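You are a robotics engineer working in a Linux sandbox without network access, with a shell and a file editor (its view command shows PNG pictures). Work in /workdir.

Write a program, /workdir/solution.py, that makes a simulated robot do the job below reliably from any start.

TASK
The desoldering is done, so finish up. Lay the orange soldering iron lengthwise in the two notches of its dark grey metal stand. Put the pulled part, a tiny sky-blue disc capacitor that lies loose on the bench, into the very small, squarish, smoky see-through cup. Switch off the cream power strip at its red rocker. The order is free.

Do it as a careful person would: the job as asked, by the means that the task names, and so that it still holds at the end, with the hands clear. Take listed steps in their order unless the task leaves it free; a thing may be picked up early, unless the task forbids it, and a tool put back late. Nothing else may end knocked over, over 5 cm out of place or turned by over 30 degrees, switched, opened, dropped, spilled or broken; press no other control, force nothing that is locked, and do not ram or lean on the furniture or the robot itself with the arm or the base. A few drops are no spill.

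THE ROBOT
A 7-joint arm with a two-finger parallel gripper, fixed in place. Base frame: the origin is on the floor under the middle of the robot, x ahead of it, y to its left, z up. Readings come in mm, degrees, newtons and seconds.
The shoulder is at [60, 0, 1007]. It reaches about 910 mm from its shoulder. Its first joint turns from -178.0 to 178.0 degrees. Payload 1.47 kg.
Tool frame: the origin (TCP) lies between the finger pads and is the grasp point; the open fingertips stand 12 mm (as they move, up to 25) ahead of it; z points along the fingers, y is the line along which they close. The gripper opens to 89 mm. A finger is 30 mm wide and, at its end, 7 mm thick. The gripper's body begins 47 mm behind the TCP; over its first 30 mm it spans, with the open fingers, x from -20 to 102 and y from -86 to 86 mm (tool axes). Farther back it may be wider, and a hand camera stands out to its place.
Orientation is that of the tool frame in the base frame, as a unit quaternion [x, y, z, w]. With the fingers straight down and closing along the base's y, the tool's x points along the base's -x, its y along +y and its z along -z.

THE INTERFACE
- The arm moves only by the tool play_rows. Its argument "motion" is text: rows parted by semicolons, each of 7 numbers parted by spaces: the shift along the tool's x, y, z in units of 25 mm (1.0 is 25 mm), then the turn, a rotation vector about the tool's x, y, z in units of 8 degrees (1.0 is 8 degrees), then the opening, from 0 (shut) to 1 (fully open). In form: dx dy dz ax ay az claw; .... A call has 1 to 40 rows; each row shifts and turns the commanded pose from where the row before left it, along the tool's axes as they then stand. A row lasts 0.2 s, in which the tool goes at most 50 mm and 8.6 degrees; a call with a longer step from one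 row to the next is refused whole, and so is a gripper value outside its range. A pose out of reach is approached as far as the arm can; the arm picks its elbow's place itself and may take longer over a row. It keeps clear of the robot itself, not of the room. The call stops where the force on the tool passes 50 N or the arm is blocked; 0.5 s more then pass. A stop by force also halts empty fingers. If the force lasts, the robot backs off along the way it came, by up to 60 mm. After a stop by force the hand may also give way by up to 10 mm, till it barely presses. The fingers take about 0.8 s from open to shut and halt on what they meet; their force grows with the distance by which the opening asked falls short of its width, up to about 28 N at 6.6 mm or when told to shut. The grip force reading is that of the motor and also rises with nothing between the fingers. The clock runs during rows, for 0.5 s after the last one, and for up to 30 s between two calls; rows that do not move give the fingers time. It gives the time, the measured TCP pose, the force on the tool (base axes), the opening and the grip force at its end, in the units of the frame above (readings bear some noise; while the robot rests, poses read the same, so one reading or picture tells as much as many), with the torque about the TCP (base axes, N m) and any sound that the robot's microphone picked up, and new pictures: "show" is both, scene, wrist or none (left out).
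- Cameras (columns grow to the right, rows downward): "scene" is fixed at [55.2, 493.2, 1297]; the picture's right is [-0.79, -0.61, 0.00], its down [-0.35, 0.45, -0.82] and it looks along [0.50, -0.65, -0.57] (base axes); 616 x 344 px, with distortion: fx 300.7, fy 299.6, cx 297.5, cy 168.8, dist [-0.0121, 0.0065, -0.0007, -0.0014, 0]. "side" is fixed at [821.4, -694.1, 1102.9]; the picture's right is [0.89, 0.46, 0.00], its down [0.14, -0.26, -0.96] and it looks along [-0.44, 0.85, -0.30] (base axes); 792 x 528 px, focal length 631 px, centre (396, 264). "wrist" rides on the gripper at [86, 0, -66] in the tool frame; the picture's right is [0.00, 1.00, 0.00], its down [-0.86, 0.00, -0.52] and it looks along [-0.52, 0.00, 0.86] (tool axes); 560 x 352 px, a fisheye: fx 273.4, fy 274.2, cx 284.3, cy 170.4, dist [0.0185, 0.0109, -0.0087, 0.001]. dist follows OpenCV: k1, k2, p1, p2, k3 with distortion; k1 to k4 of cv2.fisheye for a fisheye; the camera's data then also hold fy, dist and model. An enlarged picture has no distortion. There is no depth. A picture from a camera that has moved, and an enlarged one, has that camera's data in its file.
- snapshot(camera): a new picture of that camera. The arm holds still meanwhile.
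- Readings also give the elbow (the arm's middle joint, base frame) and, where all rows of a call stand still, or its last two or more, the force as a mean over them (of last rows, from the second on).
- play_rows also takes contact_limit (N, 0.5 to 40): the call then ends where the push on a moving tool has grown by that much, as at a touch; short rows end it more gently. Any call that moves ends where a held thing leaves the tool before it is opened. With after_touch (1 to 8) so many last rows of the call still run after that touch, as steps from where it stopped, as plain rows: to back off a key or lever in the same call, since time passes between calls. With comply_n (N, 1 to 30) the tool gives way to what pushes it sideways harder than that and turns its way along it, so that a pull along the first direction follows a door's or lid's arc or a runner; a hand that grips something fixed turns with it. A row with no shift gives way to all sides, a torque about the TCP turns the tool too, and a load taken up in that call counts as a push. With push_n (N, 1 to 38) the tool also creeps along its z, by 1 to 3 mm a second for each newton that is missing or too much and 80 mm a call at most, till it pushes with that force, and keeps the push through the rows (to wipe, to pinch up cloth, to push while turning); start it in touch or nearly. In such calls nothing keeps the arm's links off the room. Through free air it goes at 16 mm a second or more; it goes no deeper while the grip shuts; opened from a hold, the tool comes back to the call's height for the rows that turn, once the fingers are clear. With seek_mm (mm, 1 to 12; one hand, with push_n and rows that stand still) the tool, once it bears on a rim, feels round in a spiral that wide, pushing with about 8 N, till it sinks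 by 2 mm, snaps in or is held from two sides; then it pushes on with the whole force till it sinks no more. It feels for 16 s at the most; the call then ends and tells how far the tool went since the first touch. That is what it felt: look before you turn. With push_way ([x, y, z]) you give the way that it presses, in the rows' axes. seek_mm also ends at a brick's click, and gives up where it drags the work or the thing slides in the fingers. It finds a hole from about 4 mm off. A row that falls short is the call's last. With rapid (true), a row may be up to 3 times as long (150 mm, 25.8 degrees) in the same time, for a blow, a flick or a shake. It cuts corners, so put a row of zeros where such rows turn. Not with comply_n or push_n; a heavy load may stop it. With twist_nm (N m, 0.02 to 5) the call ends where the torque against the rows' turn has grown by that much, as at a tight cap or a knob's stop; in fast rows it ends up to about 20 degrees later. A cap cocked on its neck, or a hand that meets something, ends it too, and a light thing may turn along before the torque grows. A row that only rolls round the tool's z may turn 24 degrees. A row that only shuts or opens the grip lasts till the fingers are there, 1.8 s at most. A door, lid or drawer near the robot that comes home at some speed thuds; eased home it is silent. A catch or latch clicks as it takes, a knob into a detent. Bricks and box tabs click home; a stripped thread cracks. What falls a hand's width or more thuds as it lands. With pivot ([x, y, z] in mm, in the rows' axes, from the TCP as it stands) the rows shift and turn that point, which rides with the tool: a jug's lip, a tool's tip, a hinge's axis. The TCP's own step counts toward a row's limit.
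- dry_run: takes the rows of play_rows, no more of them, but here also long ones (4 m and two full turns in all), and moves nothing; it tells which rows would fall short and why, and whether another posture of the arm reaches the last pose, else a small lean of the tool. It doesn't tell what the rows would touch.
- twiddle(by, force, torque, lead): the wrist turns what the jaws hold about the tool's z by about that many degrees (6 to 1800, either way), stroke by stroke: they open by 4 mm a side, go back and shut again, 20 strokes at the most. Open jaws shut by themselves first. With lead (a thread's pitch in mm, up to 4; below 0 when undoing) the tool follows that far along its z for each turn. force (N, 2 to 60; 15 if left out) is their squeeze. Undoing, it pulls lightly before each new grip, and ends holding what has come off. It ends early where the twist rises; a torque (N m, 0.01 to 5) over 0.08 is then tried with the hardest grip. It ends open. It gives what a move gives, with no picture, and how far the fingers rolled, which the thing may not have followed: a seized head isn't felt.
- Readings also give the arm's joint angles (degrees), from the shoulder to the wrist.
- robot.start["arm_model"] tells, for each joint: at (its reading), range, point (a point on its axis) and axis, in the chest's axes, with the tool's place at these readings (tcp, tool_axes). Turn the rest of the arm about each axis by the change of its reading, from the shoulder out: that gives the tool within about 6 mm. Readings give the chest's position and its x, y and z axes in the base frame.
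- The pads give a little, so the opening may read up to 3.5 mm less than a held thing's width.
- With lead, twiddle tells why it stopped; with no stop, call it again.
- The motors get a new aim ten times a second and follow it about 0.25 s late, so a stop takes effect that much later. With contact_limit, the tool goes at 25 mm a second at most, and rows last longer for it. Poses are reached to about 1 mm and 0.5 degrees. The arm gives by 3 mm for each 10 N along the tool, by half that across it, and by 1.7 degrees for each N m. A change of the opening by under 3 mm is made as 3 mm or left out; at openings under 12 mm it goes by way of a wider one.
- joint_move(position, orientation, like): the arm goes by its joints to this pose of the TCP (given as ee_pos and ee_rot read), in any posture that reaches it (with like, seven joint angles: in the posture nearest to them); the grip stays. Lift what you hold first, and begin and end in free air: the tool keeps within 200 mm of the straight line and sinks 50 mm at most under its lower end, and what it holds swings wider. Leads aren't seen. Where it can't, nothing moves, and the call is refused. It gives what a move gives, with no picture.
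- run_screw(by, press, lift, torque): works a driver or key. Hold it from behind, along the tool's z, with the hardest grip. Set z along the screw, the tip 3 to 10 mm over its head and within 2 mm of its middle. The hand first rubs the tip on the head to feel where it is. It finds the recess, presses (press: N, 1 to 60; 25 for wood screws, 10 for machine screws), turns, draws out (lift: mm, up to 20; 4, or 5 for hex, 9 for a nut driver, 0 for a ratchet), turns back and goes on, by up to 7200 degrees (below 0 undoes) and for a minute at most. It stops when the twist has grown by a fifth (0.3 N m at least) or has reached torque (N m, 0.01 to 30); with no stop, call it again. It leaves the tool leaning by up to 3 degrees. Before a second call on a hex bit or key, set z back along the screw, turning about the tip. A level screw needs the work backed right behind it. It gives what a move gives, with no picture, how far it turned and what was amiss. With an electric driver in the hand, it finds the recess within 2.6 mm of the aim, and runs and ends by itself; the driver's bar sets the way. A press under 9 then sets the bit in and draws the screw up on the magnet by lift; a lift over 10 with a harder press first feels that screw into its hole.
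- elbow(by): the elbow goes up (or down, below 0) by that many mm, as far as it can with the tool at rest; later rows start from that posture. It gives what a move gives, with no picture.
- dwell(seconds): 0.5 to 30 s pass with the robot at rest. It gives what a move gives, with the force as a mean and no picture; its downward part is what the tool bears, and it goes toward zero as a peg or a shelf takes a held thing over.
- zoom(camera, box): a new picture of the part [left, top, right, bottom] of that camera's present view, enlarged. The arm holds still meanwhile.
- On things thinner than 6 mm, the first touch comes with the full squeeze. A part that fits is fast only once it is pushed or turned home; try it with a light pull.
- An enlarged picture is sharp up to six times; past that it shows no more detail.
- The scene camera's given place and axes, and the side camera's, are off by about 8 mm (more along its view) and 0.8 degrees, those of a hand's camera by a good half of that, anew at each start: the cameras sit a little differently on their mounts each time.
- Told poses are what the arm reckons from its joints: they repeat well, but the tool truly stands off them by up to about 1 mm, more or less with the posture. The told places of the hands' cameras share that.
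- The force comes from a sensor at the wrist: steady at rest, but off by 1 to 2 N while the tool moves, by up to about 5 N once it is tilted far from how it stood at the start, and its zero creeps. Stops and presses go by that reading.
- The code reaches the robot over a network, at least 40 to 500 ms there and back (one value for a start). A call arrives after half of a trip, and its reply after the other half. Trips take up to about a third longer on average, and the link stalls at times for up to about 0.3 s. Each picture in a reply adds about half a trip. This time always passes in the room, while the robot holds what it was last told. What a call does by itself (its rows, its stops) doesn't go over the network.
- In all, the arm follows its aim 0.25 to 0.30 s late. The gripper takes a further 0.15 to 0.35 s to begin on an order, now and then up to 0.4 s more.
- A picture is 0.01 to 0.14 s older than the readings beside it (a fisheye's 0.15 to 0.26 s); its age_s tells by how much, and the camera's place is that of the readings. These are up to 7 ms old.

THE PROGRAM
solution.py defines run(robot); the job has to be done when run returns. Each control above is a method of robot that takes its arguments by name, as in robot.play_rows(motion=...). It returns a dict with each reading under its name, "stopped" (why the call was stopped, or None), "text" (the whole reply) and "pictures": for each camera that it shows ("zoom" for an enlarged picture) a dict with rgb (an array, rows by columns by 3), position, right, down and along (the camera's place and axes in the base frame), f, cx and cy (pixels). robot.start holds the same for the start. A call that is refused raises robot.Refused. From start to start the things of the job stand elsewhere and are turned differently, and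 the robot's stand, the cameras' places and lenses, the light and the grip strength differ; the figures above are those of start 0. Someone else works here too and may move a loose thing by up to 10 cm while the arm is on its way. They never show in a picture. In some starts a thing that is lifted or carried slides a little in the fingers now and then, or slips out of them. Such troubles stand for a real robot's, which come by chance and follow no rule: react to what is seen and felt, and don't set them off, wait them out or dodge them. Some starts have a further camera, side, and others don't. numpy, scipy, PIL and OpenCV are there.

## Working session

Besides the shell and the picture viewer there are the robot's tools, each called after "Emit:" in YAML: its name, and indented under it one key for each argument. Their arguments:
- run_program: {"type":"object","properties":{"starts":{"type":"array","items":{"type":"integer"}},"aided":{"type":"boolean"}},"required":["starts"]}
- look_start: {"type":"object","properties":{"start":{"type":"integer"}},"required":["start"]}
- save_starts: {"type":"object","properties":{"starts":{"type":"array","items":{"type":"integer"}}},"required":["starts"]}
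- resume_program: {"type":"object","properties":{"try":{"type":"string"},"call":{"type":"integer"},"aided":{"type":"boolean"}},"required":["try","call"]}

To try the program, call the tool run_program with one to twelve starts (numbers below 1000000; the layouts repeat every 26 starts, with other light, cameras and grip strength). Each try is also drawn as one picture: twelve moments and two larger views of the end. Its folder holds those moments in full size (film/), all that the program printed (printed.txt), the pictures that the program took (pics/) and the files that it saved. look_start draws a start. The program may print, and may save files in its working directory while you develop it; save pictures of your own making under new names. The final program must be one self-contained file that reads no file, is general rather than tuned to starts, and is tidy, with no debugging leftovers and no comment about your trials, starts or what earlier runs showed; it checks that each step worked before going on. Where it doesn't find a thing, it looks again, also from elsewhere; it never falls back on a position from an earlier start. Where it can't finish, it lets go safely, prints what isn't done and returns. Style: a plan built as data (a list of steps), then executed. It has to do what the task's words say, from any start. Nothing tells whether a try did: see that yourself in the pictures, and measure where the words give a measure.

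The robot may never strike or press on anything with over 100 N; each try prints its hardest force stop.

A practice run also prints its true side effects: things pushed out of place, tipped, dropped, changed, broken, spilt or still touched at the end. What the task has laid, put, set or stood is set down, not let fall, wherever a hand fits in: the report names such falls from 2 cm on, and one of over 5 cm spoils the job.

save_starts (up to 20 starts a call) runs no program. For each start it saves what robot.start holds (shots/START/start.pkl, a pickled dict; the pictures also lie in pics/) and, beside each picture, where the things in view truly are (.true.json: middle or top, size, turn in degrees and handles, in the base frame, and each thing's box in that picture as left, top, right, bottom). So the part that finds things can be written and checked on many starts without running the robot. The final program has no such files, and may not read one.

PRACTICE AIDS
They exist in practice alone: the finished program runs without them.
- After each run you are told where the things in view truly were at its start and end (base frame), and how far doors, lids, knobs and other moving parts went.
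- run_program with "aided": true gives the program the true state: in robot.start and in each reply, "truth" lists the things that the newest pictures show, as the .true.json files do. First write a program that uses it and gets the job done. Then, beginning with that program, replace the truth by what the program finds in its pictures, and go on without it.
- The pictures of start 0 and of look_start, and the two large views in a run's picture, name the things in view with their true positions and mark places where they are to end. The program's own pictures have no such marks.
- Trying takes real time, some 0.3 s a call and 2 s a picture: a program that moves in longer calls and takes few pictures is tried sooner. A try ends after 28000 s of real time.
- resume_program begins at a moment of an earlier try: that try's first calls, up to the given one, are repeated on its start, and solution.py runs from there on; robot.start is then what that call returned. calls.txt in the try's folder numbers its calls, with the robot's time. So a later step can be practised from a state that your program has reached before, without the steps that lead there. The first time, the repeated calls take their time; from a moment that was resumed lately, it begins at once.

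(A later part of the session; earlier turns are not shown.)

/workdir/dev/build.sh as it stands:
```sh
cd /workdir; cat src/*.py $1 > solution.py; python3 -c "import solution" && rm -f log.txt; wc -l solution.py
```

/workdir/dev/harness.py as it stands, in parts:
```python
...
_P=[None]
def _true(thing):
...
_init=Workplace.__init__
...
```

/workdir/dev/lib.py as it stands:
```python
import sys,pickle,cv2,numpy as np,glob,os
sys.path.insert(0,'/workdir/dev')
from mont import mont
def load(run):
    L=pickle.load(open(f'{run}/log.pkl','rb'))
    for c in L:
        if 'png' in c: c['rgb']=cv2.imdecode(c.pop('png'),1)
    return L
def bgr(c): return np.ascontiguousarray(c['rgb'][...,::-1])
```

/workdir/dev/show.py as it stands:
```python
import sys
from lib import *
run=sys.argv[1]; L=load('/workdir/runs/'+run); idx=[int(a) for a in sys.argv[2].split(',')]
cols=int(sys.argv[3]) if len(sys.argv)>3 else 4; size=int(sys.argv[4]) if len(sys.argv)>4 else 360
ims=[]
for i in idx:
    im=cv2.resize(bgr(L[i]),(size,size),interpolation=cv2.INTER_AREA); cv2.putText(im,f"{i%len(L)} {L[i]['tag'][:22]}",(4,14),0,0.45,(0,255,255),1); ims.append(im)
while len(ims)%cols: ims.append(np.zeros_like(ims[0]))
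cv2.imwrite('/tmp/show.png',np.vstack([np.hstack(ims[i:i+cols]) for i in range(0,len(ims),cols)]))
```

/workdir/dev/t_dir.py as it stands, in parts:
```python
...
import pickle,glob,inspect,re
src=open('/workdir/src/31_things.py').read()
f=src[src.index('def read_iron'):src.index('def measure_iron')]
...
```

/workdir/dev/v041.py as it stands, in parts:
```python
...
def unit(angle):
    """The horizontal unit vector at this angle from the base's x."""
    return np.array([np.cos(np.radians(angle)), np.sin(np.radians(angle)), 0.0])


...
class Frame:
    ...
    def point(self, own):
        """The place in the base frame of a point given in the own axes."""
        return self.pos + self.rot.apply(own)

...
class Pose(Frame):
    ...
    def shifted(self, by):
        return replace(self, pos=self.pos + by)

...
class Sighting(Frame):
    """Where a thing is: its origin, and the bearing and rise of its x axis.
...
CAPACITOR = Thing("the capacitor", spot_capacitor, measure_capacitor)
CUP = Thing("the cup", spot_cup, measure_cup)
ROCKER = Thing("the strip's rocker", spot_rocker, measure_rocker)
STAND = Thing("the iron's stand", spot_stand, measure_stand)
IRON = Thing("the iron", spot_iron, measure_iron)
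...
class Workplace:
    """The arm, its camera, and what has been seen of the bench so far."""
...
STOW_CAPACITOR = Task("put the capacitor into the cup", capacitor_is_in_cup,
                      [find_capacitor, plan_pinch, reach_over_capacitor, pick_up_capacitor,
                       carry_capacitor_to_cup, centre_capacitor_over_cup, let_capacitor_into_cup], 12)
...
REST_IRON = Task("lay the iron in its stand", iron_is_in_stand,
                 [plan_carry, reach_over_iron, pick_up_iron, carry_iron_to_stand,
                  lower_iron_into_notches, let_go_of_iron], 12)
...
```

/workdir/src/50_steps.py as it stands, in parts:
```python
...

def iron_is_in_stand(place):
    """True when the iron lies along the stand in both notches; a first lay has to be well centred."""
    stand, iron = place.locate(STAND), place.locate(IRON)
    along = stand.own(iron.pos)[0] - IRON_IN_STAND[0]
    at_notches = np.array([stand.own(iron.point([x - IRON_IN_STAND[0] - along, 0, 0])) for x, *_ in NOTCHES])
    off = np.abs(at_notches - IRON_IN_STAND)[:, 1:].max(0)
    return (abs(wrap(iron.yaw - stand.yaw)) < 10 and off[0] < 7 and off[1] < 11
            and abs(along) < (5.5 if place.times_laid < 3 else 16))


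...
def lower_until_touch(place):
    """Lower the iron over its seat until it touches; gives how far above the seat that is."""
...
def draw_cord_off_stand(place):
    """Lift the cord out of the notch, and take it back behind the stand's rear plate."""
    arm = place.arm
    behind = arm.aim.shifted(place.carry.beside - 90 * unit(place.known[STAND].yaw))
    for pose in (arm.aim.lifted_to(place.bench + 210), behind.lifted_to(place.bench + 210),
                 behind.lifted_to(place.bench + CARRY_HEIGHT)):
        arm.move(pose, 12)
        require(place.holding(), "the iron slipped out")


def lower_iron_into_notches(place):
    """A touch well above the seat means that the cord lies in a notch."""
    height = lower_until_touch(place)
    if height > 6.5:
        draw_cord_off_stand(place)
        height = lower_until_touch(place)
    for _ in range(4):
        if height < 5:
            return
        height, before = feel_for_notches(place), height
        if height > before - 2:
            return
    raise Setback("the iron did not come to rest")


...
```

```bash
cd /workdir && cat > /tmp/ed.py <<'EOF'
def sub(f,a,b):
    p='/workdir/src/'+f; s=open(p).read(); assert s.count(a)==1,(f,a,s.count(a)); open(p,'w').write(s.replace(a,b))
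sub('50_steps.py','''def iron_is_in_stand(place):
''','''def laid_on_cord(place):
    """After a first lay, an iron that slopes down toward its tip has the cord under its handle."""
    return place.times_laid == 1 and place.known[IRON].rise < -0.5


def iron_is_in_stand(place):
''')
sub('50_steps.py','''            and abs(along) < (5.5 if place.times_laid < 3 else 16))''','''            and abs(along) < (5.5 if place.times_laid < 3 else 16) and not laid_on_cord(place))''')
sub('50_steps.py','''    behind = arm.aim.shifted(place.carry.beside - 90 * unit(place.known[STAND].yaw))
''','''    behind = replace(arm.aim, pos=place.known[STAND].point([-122, 0, 0]) + place.carry.beside)
''')
sub('50_steps.py','''    """A touch well above the seat means that the cord lies in a notch."""
    height = lower_until_touch(place)
''','''    """Keep the cord out of the notches; a touch well above the seat means that it lies in one."""
    if laid_on_cord(place):
        draw_cord_off_stand(place)
    height = lower_until_touch(place)
''')
EOF
python3 /tmp/ed.py; (cat dev/harness.py; cat <<'EOF'
def _ini2(s,r):
    _init(s,r); _P[0]=s; s.bench=721.; s.mount=np.array([-0.17,-0.5,11.67,0.07,0.02,-0.41]); s.calibrated=True; s.times_laid=1
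    s.known[CAPACITOR]=Sighting(np.array([410,-10,721.])); s.known[CUP]=Sighting(np.array([415,-9,721.]),108,sure=True)
    s.known[STAND]=replace(_true(STAND),sure=True); s.known[IRON]=replace(_true(IRON),sure=True); s.known[ROCKER]=Sighting(np.array([726,310,755.]),3,sure=True)
Workplace.__init__=_ini2
PLAN=[REST_IRON,STOW_CAPACITOR]
EOF
) > /tmp/h4.py; sh dev/build.sh /tmp/h4.py
```

```text
1513 solution.py
```

Emit:
resume_program:
  try: "043_start7804"
  call: 230
  aided: true

```text
start 7804: the program ran to its end; ended at 429 s after 65 calls; force stops 0; side effects: none; picture: runs/046_start7804/film.png
truly, at the start (base frame, mm): orange soldering iron middle [466.0, 592.0, 738.0], turned -172.0 degrees; iron rest top [382.0, 383.0, 752.0], turned -25.0 degrees; sky blue disc capacitor middle [628.0, 136.0, 722.0], turned -87.0 degrees; small clear cup middle [415.0, -9.0, 730.0], turned 108.0 degrees; red strip switch middle [728.0, 310.0, 751.0], turned to 12.0 degrees (shut -12.0, open 12.0); soldering iron rest middle [387.0, 394.0, 753.0], turned -25.0 degrees; black remote control middle [625.0, 357.0, 729.0], turned -5.0 degrees
truly, at the end (base frame, mm): orange soldering iron middle [383.0, 385.0, 768.0], turned -115.0 degrees; iron rest top [382.0, 383.0, 752.0], turned -25.0 degrees; sky blue disc capacitor middle [410.0, -10.0, 726.0], turned -65.0 degrees; small clear cup middle [415.0, -9.0, 730.0], turned 108.0 degrees; red strip switch middle [727.0, 310.0, 751.0], turned to -12.0 degrees (shut -12.0, open 12.0); soldering iron cord middle [583.0, 363.0, 738.0]; black remote control middle [625.0, 357.0, 729.0], turned -5.0 degrees; soldering iron rest middle [387.0, 394.0, 753.0], turned -25.0 degrees; black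 iron plug middle [731.0, 352.0, 743.0], turned -87.0 degrees; cut-off white plug middle [648.0, 478.0, 727.0], turned -115.0 degrees
truly, parts that move: red strip switch turns from -12 (shut) to 12 (open) degrees: 12 at the start, -12 to 12 on the way, -12 at the end; solder sucker plunger slides from 0 (shut) to 36 (open) mm: -0 at the start, -0 to -0 on the way, -0 at the end
The capacitor is in the cup, the strip is off and the iron lies in its stand.
```

```bash
cd /workdir && cp dev/v041.py solution.py; grep -h "LOCATED the iron \|CHECK\|SHIFTS\|PRINT" runs/046_*/log.txt | cut -c1-170; cd dev; python3 show.py 046_start7804 2,4,5,6,-5,-1 6 300
```

```text
LOCATED the iron [382.2 383.4 771.4] yaw 66.3 rise -0.8 score 0.00 pics 2 ERR [-0.   0.9  1.4] 0.3 0.0
CHECK iron_is_in_stand False
LOCATED the iron [382.  385.  769.8] yaw 65.6 rise 0.4 score 0.00 pics 3 ERR [-0.4  0.9  1.8] 0.6 0.0
CHECK iron_is_in_stand True
CHECK capacitor_is_in_cup True
PRINT The capacitor is in the cup, the strip is off and the iron lies in its stand.
SHIFTS [] cap [-5. -1. -4.] iron [ 2.2 -0.2  0. ] 0.0 tilt 3 cuptilt 0 sw -12.0 pics 14 calls 64 t 428.5 cpu 3
```

View /tmp/show.png

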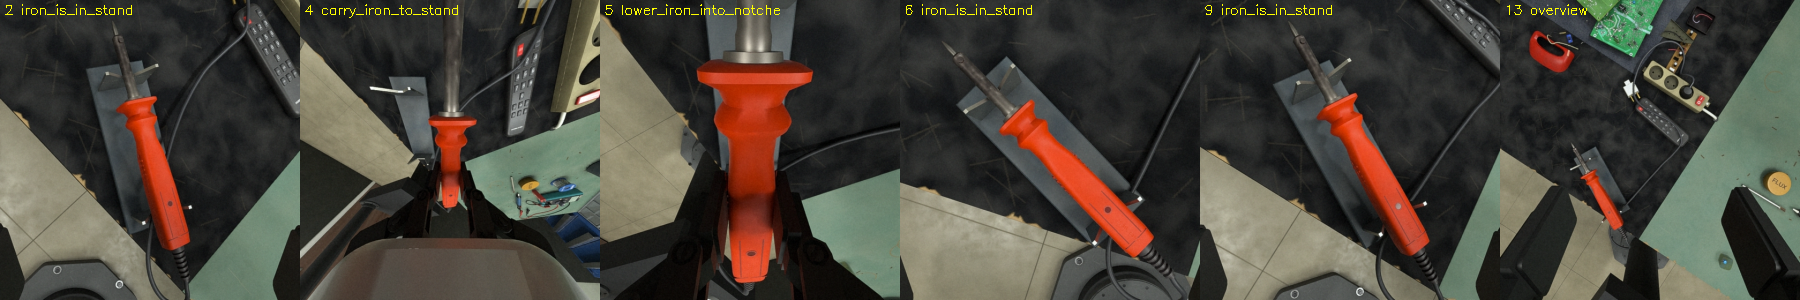

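```bash
cd /workdir && cat dev/build.sh && sh dev/build.sh && rm -rf __pycache__ && wc -l solution.py && md5sum solution.py dev/v041.py && diff solution.py dev/v041.py; python3 -m pyflakes solution.py 2>&1 | head
```

```text
cd /workdir; cat src/*.py $1 > solution.py; python3 -c "import solution" && rm -f log.txt; wc -l solution.py
1420 solution.py
1420 solution.py
3e262d3740f39cec8ae73fedc7ba5508  solution.py
0101e7ee57a38244498af313fe10fe27  dev/v041.py
1184,1188d1183
< def laid_on_cord(place):
<     """After a first lay, an iron that slopes down toward its tip has the cord under its handle."""
<     return place.times_laid == 1 and place.known[IRON].rise < -0.5
< 
< 
1196c1191
<             and abs(along) < (5.5 if place.times_laid < 3 else 16) and not laid_on_cord(place))
---
>             and abs(along) < (5.5 if place.times_laid < 3 else 16))
1338c1333
<     behind = replace(arm.aim, pos=place.known[STAND].point([-122, 0, 0]) + place.carry.beside)
---
>     behind = arm.aim.shifted(place.carry.beside - 90 * unit(place.known[STAND].yaw))
1346,1348c1341
<     """Keep the cord out of the notches; a touch well above the seat means that it lies in one."""
<     if laid_on_cord(place):
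<         draw_cord_off_stand(place)
---
>     """A touch well above the seat means that the cord lies in a notch."""
python3.13: No module named pyflakes
```

```bash
cd /workdir && sed -n 1,520p solution.py
```

```text
"""Finish up after desoldering: the pulled capacitor goes into the small cup, the
power strip is switched off, and the soldering iron is laid in its stand.

Everything is found in pictures of the hand camera. Lengths are in mm, angles in
degrees and forces in newtons. The job itself is the list PLAN at the end.
"""
from copy import copy
from dataclasses import dataclass, field, replace
from functools import cached_property
from itertools import product
from typing import Callable

import cv2
import numpy as np
from scipy.optimize import least_squares, minimize
from scipy.spatial.transform import Rotation

UP = np.array([0.0, 0.0, 1.0])
LEVEL = np.zeros(3)

# The arm and its hand.
SHOULDER = np.array([60.0, 0.0, 1007.0])
UPPER_ARM, UPPER_ARM_BEND = 297.7, 10.2
FOREARM, FOREARM_BEND = 351.2, 12.75
WRIST_BACK, WRIST_ASIDE = 247.0, 76.0
STRETCH, REACH = UPPER_ARM + FOREARM - 12, 820.0
PEDESTAL_POLE = np.array([-100.0, 180.0])
FULL_OPENING = 89.0
FINGERTIP, FINGER_HALF_WIDTH, FINGER_THICKNESS = 24.5, 15.0, 9.0
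CAMERA_IN_TOOL = np.array([86.5, 0.0, -65.0])
CAMERA_TILT = 31.2
CAMERA_AXES = Rotation.from_euler("zy", [90, -CAMERA_TILT], degrees=True)

# ---------------------------------------------------------------- geometry

def wrap(angle):
    return (angle + 180.0) % 360.0 - 180.0


def unit(angle):
    """The horizontal unit vector at this angle from the base's x."""
    return np.array([np.cos(np.radians(angle)), np.sin(np.radians(angle)), 0.0])


def bearing(vector):
    return float(np.degrees(np.arctan2(vector[1], vector[0])))


def normed(vector):
    return vector / np.linalg.norm(vector, axis=-1, keepdims=True)


def at_height(point, z):
    return np.array([point[0], point[1], z], float)


def apart(a, b):
    """The horizontal distance between two points."""
    return float(np.hypot(a[0] - b[0], a[1] - b[1]))


def azimuth(point):
    return bearing(point - SHOULDER)


def cheapest(options):
    """The choice with the least cost, among pairs of a cost and a choice."""
    return min(options, key=lambda option: option[0])[1]


def angle_about(axis, a, b):
    return float(np.degrees(np.arctan2(np.cross(a, b) @ axis, a @ b)))


class Frame:
    """Something with a pos and a rot, and so with axes of its own."""

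    def point(self, own):
        """The place in the base frame of a point given in the own axes."""
        return self.pos + self.rot.apply(own)

    def own(self, point):
        """A place of the base frame in the own axes."""
        return self.rot.inv().apply(point - self.pos)


@dataclass
class Pose(Frame):
    """A tool pose: fingers down with the camera looking toward heading, then
    swung by lean (a horizontal vector in degrees, where the fingers point)."""
    pos: np.ndarray
    heading: float
    lean: np.ndarray = field(default_factory=LEVEL.copy)

    @classmethod
    def of(cls, pos, rot):
        z = rot.apply(UP)
        size = np.hypot(z[0], z[1])
        lean = at_height(z, 0) / max(size, 1e-9) * np.degrees(np.arctan2(size, -z[2]))
        upright = Rotation.from_rotvec(np.cross(UP, lean), degrees=True) * rot
        return cls(np.array(pos, float), bearing(upright.apply([-1, 0, 0])), lean)

    @property
    def rot(self):
        swing = Rotation.from_rotvec(np.cross(self.lean, UP), degrees=True)
        return swing * Rotation.from_euler("yz", [180, self.heading], degrees=True)

    def shifted(self, by):
        return replace(self, pos=self.pos + by)

    def lifted_to(self, z):
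        return replace(self, pos=at_height(self.pos, z))


def pose_with(in_tool, target, heading, lean=LEVEL):
    """The pose that brings a point riding with the tool onto a target."""
    pose = Pose(np.zeros(3), heading, lean)
    return pose.shifted(target - pose.point(in_tool))


def posture(pose):
    """Elbow-up joint angles for a pose, and the place of the wrist."""
    y, z = pose.rot.apply([[0, 1, 0], [0, 0, 1]])
    forearm = unit(azimuth(pose.pos))
    for _ in range(5):
        wrist = pose.pos - WRIST_BACK * z - WRIST_ASIDE * normed(forearm - (forearm @ z) * z)
        j1, out, rise = azimuth(wrist), apart(wrist, SHOULDER), wrist[2] - SHOULDER[2]
        span = np.hypot(out, rise)
        cosines = [(span ** 2 + a * a - b * b) / (2 * span * a)
                   for a, b in ((UPPER_ARM, FOREARM), (FOREARM, UPPER_ARM))]
        above, below = np.degrees(np.arccos(np.clip(cosines, -1, 1)))
        slope = np.degrees(np.arctan2(out, rise))
        j2, pitch = slope - above - UPPER_ARM_BEND, slope + below + FOREARM_BEND
        forearm = unit(j1) * np.sin(np.radians(pitch)) + UP * np.cos(np.radians(pitch))
    hinge = normed(np.cross(forearm, z))
    joints = [j1, j2, 0.0, pitch - j2, angle_about(forearm, unit(j1 + 90), hinge),
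              angle_about(hinge, forearm, z), angle_about(z, -hinge, y)]
    return [float(j) for j in joints], wrist


def strain(pose, last_joint=163, wrist_bend=18):
    """Zero for a pose that the arm reaches at ease, more the more awkward it is."""
    joints, wrist = posture(pose)
    span = np.linalg.norm(wrist - SHOULDER)
    excess = [span - STRETCH, 250 - span, 170 - apart(wrist, PEDESTAL_POLE),
              abs(joints[4]) - 75, wrist_bend - joints[5], abs(joints[6]) - last_joint]
    return float(np.sum(np.maximum(excess, 0)))


def ceiling(pose):
    """The height up to which the arm can lift a pose."""
    wrist = posture(pose)[1]
    rise = np.sqrt(max(0, (STRETCH - 10) ** 2 - apart(wrist, SHOULDER) ** 2))
    return pose.pos[2] + SHOULDER[2] + rise - wrist[2]


def roll_between(start, goal, joint7):
    """The change of heading that keeps the last joint inside its range."""
    def nominal(pose):
        return wrap(180 + azimuth(pose.pos) - pose.heading)
    if abs(wrap(nominal(goal) - nominal(start))) < 15:
        return wrap(goal.heading - start.heading)
    first = joint7 + wrap(nominal(start) - joint7)
    last = posture(goal)[0][6]
    last += wrap(nominal(goal) - last)
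    return azimuth(goal.pos) - azimuth(start.pos) - (last - first)


def viewpoint(target, distance, slant=LEVEL, turn=0.0, aside=0.0, lowest=0.0):
    """An easy pose from which the hand camera looks down on a target. The view is
    swung by slant, turned round itself by about turn, and misses the target by aside."""
    swing = Rotation.from_rotvec(np.cross(slant, UP), degrees=True)
    in_tool = CAMERA_IN_TOOL + CAMERA_AXES.apply([aside, 0, distance])
    options = []
    for offset in range(-180, 180, 15):
        heading = azimuth(target) + 180 + offset
        tilted = Pose.of(LEVEL, swing * Pose(LEVEL, heading, -CAMERA_TILT * unit(heading)).rot)
        pose = pose_with(in_tool, target, tilted.heading, tilted.lean)
        awkward = strain(pose, wrist_bend=28) + max(0, lowest - pose.pos[2])
        options.append((10 * awkward + abs(offset - turn), pose))
    return cheapest(options)


# --------------------------------------------------------------------- arm

class Setback(Exception):
    """A step went wrong in a way that a fresh attempt may mend."""


def require(condition, complaint):
    if not condition:
        raise Setback(complaint)


class Arm:
    """Moves the tool, and keeps track of the pose that was last commanded."""

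    def __init__(self, robot):
        self.robot = robot
        self.reply = robot.start
        self.aim = self.pose
        self.claw = 1.0

    @property
    def pose(self):
        return Pose.of(self.reply["ee_pos"], Rotation.from_quat(self.reply["ee_rot"]))

    @property
    def joints(self):
        return self.reply["joint angles"]

    @property
    def width(self):
        return self.reply["grip_width"]

    @property
    def force(self):
        return np.array(self.reply["force"], float)

    @property
    def stopped(self):
        return self.reply["stopped"]

    def _path(self, goal, step, turn):
        """Poses from the aim to a goal, on an arc round the shoulder."""
        start = self.aim
        roll = roll_between(start, goal, self.joints[6])
        a, b = (np.array([azimuth(p.pos), apart(p.pos, SHOULDER), p.pos[2]]) for p in (start, goal))
        length = np.linalg.norm((b - a) * [np.radians(max(a[1], b[1])), 1, 1])
        swing = abs(roll) + np.linalg.norm(goal.lean - start.lean)
        rows = int(np.ceil(max(length / step, swing / turn, 1)))
        for share in np.arange(1, rows + 1) / rows:
            angle, radius, z = a + (b - a) * share
            yield Pose(at_height(SHOULDER + radius * unit(angle), z), start.heading + roll * share,
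                       start.lean + (goal.lean - start.lean) * share)

    def _row(self, a, b):
        shift = a.rot.inv().apply(b.pos - a.pos) / 25.0
        turn = (a.rot.inv() * b.rot).as_rotvec(degrees=True) / 8.0
        return " ".join("%.5f" % v for v in (*shift, *turn, self.claw))

    def follow(self, path, **options):
        """Pass through poses, one to a row; True if nothing stopped the move."""
        for first in range(0, len(path), 40):
            part = [self.aim] + path[first:first + 40]
            motion = ";".join(self._row(a, b) for a, b in zip(part, part[1:]))
            self.reply = self.robot.play_rows(motion=motion, **options)
            self.aim = part[-1]
            off = np.linalg.norm(self.pose.pos - self.aim.pos)
            if self.stopped or off > 4 + np.linalg.norm(self.force):
                self.aim = self.pose
                return False
        return True

    def move(self, goal, step=35.0, turn=7.5, **options):
        """Go to a pose by rows of at most step mm; True if nothing stopped the move."""
        return self.follow(list(self._path(goal, step, turn)), **options)

    def glide(self, goal, step=35.0, turn=7.5, **options):
        """A move through free air, which has to arrive."""
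        require(self.move(goal, step, turn, **options), self.stopped or "the arm fell short of a pose")

    def settle(self, goal):
        """Trim away what the tool stands off a goal."""
        for _ in range(2):
            miss = goal.pos - self.pose.pos
            if np.linalg.norm(miss) > 0.8:
                self.glide(self.aim.shifted(miss))

    def rise(self, z, step=25.0):
        if self.aim.pos[2] < z - 1:
            self.move(self.aim.lifted_to(z), step)

    def travel(self, goal, safe_z):
        """Bring the hand to a pose, high up and in an easy posture; False if it is out of reach."""
        self.rise(safe_z)
        above = goal.lifted_to(max(goal.pos[2], safe_z))
        try:
            self.reply = self.robot.joint_move(position=above.pos.tolist(),
                                               orientation=above.rot.as_quat().tolist(),
                                               like=posture(above)[0])
            self.aim = self.pose
        except self.robot.Refused:
            self.move(above)
        require(not self.stopped, self.stopped)
        arrived = np.linalg.norm(self.pose.pos - goal.pos) < 3 or self.move(goal)
        require(not self.stopped, self.stopped)
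        return arrived

    def pause(self):
        """Let the arm come to rest."""
        self.reply = self.robot.dwell(seconds=0.6)

    def grip(self, width):
        """Open or shut the fingers to this many mm, with the arm at rest."""
        self.claw = float(np.clip(width / FULL_OPENING, 0, 1))
        self.reply = self.robot.play_rows(motion=self._row(self.aim, self.aim))
        if self.stopped:
            self.aim = self.pose


# ------------------------------------------------------------------ camera

def blurred(image, sigma):
    return cv2.GaussianBlur(image, (0, 0), sigma)


def sampled(image, pixels):
    """An image's values at an array of pixel positions."""
    grid = np.asarray(pixels, np.float32).reshape(len(pixels), -1, 2)
    values = cv2.remap(image, grid, None, cv2.INTER_LINEAR, borderMode=cv2.BORDER_REPLICATE)
    return values.reshape(np.shape(pixels)[:-1] + image.shape[2:])


class Picture:
    """An enlarged picture of the hand camera; mount corrects the camera's told
    place (mm) and axes (degrees), along and about its right, down and along."""

    def __init__(self, data, mount=np.zeros(6)):
        self.data = data
        told = np.array([data["right"], data["down"], data["along"]], float).T
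        self.eye = np.array(data["position"], float) + told @ mount[:3]
        self.axes = told @ Rotation.from_rotvec(mount[3:], degrees=True).as_matrix()
        self.focal = float(data["f"])
        self.middle = np.array([data["cx"], data["cy"]], float) - 0.5

    @cached_property
    def rgb(self):
        return np.ascontiguousarray(self.data["rgb"], np.float32)

    def repainted(self, rgb):
        other = copy(self)
        other.rgb = rgb
        return other

    def project(self, points):
        local = (points - self.eye) @ self.axes
        return self.middle + self.focal * local[..., :2] / np.maximum(local[..., 2:], 1.0)

    def rays(self, pixels):
        flat = (np.asarray(pixels, float) - self.middle) / self.focal
        return normed(np.concatenate([flat, np.ones_like(flat[..., :1])], -1) @ self.axes.T)

    def on_level(self, pixels, z):
        """Where the rays through pixels meet the level z."""
        rays = self.rays(pixels)
        return self.eye + rays * (z - self.eye[2]) / np.minimum(rays[..., 2:], -0.05)

    def grain(self, point):
        """The size of a pixel at a point, in mm."""
        return float((point - self.eye) @ self.axes[:, 2]) / self.focal

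    def shows(self, points):
        """Which points lie inside the picture."""
        pixels = self.project(points)
        return np.all((pixels > 2) & (pixels < np.array(self.rgb.shape[1::-1]) - 3), -1)

    def shows_freely(self, points):
        """Which points lie inside the picture and not behind the open hand."""
        aside, down = np.moveaxis((self.project(points) - self.middle) / self.focal, -1, 0)
        return self.shows(points) & (down < np.where(np.abs(aside) < 0.28, 0.8, 0.17))

    def chart(self, places):
        """The picture redrawn on a grid of places."""
        middle = places[len(places) // 2, places.shape[1] // 2]
        cell = np.linalg.norm(places[0, 1] - places[0, 0])
        return sampled(blurred(self.rgb, max(0.5, 0.4 * cell / self.grain(middle))), self.project(places))

    def footprint(self, z, cell):
        """A grid of places that covers what the picture shows of the level z."""
        width, height = self.rgb.shape[1::-1]
        centre, edge = self.on_level([[width / 2, height / 2], [0, 0]], z)
        return grid(centre, min(apart(centre, edge), 520), cell)


def grid(centre, reach, cell):
    """Places on the level of centre, with x by column and y by row."""
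    ticks = np.arange(-reach, reach + cell / 2, cell)
    return centre + np.dstack([*np.meshgrid(ticks, ticks), np.zeros((len(ticks),) * 2)])


def bench_level(pictures):
    """The height at which overlapping pictures show the same pattern."""
    def agreement(z):
        total = 0.0
        for pair in zip(pictures, pictures[1:]):
            places = grid(at_height((pair[0].eye + pair[1].eye) / 2, z), 300, 5.0)
            shared = pair[0].shows_freely(places) & pair[1].shows_freely(places)
            a, b = (np.log(picture.chart(places) + 20) for picture in pair)
            a, b = (np.tanh(10 * (blurred(c, 1) - blurred(c, 3)))[shared] for c in (a, b))
            total += np.sum(a * b) / np.sqrt((np.sum(a * a) + 50) * (np.sum(b * b) + 50))
        return total
    return float(max(SHOULDER[2] - np.arange(100, 500, 5), key=agreement))


def calibrate(pictures, pixels, guess):
    """The mount and the landmark's place that fit its pixels in pictures from
    several sides, and by how many mm each picture still misses it."""
    def misses(values):
        mounted = [Picture(picture.data, values[:6]) for picture in pictures]
        return np.array([(p.project(values[6:]) - pixel) * p.grain(guess) for p, pixel in zip(mounted, pixels)])

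    def misfit(values):
        return np.concatenate([misses(values).ravel() / 0.5, values[:3] / 4, values[3:6] / 0.4])

    values = least_squares(misfit, np.concatenate([np.zeros(6), guess]), loss="soft_l1", f_scale=2).x
    return values[:6], values[6:], np.linalg.norm(misses(values), axis=1)


# ----------------------------------------------------- fitting known shapes

@dataclass
class Sighting(Frame):
    """Where a thing is: its origin, and the bearing and rise of its x axis.
    It is sure once close pictures have confirmed it."""
    pos: np.ndarray
    yaw: float = 0.0
    rise: float = 0.0
    score: float = 0.0
    sure: bool = False

    @property
    def rot(self):
        return Rotation.from_euler("yz", [-self.rise, self.yaw], degrees=True)


def likeliest(sightings):
    return sorted(sightings, key=lambda sighting: -sighting.score)


class Shape:
    """A thing's edges, given as lines through corners and cut into short pieces."""

    def __init__(self, spacing, *lines):
        starts, ends = [], []
        for line in map(np.array, lines):
            for a, b in zip(line, line[1:]):
                if not np.allclose(a, b):
                    cuts = np.linspace(a, b, 1 + max(1, round(np.linalg.norm(b - a) / spacing)))
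                    starts.extend(cuts[:-1])
                    ends.extend(cuts[1:])
        self.points = (np.array(starts) + ends) / 2
        self.ways = normed(np.array(ends) - starts)
        self.reach = np.linalg.norm(self.points[:, :2], axis=1).max()


def ring(radius, x=0.0, z=0.0):
    return [[x, 0, z] + radius * unit(angle) for angle in range(0, 361, 15)]


def outline(length, width, corner=0.0, x=0.0, z=0.0):
    """The corners of a level rectangle with rounded corners."""
    line = []
    for quarter, signs in enumerate([(1, 1), (-1, 1), (-1, -1), (1, -1)]):
        centre = [x + signs[0] * (length / 2 - corner), signs[1] * (width / 2 - corner), z]
        line += [centre + corner * unit(90 * quarter + angle) for angle in (0, 30, 60, 90)]
    return line + line[:1]


def edge_field(rgb, sigma, faint):
    """The edges' direction as a doubled angle, fading out for those fainter than faint."""
    smooth = blurred(np.sqrt(rgb + 8), sigma)
    gx, gy = (cv2.Sobel(smooth, cv2.CV_32F, *order) * sigma / 8 for order in ((1, 0), (0, 1)))
    xx, xy, yy = (np.sum(a * b, -1) for a, b in ((gx, gx), (gx, gy), (gy, gy)))
    strength = np.sqrt(xx + yy) + 1e-6
    return np.dstack([yy - xx, -2 * xy]) / (strength * (strength + faint))[..., None]


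def doubled(ways):
    x, y = normed(ways[:, :2] + 1e-9).T
    return np.column_stack([x * x - y * y, 2 * x * y])


def sweep(shape, picture, places, yaws, faint, count=1):
    """The places and turns on a grid at which a flat shape matches a picture best."""
    cell = places[0, 1, 0] - places[0, 0, 0]
    edges = edge_field(picture.chart(places), 1.0, faint) * picture.shows_freely(places)[..., None]
    half = int(shape.reach / cell) + 2
    scores = []
    for yaw in yaws:
        turn = Rotation.from_euler("z", yaw, degrees=True)
        columns, rows = np.round(turn.apply(shape.points)[:, :2] / cell).astype(int).T + half
        kernel = np.zeros((2 * half + 1, 2 * half + 1, 2), np.float32)
        np.add.at(kernel, (rows, columns), doubled(turn.apply(shape.ways)) / len(rows))
        scores.append(sum(cv2.filter2D(edges[..., k], -1, kernel[..., k], borderType=cv2.BORDER_CONSTANT)
                          for k in (0, 1)))
    best, turns = np.max(scores, 0), np.argmax(scores, 0)
    found = []
    for _ in range(count):
        peak = np.unravel_index(best.argmax(), best.shape)
        found.append(Sighting(places[peak], float(yaws[turns[peak]]), score=float(best[peak])))
        cv2.circle(best, (int(peak[1]), int(peak[0])), half // 2, -1.0, -1)
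    return found


def support(shape, sighting, picture, edges):
    """How well a picture's edges follow a shape at this place, from -1 to 1."""
    points = sighting.point(shape.points)
    pixels = picture.project(points)
    ways = picture.project(points + sighting.rot.apply(shape.ways)) - pixels
    return float(np.mean(np.sum(sampled(edges, pixels) * doubled(ways), 1) * picture.shows(points)))


def fit(shape, picture, guess, blurs, faint):
    """Slide and turn a shape onto its edges in a picture, from coarse blurs to fine."""
    def moved(change):
        return Sighting(guess.pos + at_height(change, 0), guess.yaw + np.degrees(change[2] / shape.reach))

    for blur in blurs:
        edges = edge_field(picture.rgb, max(0.8, blur / picture.grain(guess.pos)), faint)
        simplex = np.vstack([np.zeros(3), np.eye(3) * blur * 1.5])
        result = minimize(lambda change: -support(shape, moved(change), picture, edges), simplex[0],
                          method="Nelder-Mead", options=dict(initial_simplex=simplex, xatol=blur / 15, fatol=1e-3))
        guess = replace(moved(result.x), score=-float(result.fun))
    return guess


def meeting_point(pictures, points):
    """The place nearest to the rays from each picture's camera through its point."""
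    rays = [normed(point - picture.eye) for picture, point in zip(pictures, points)]
```

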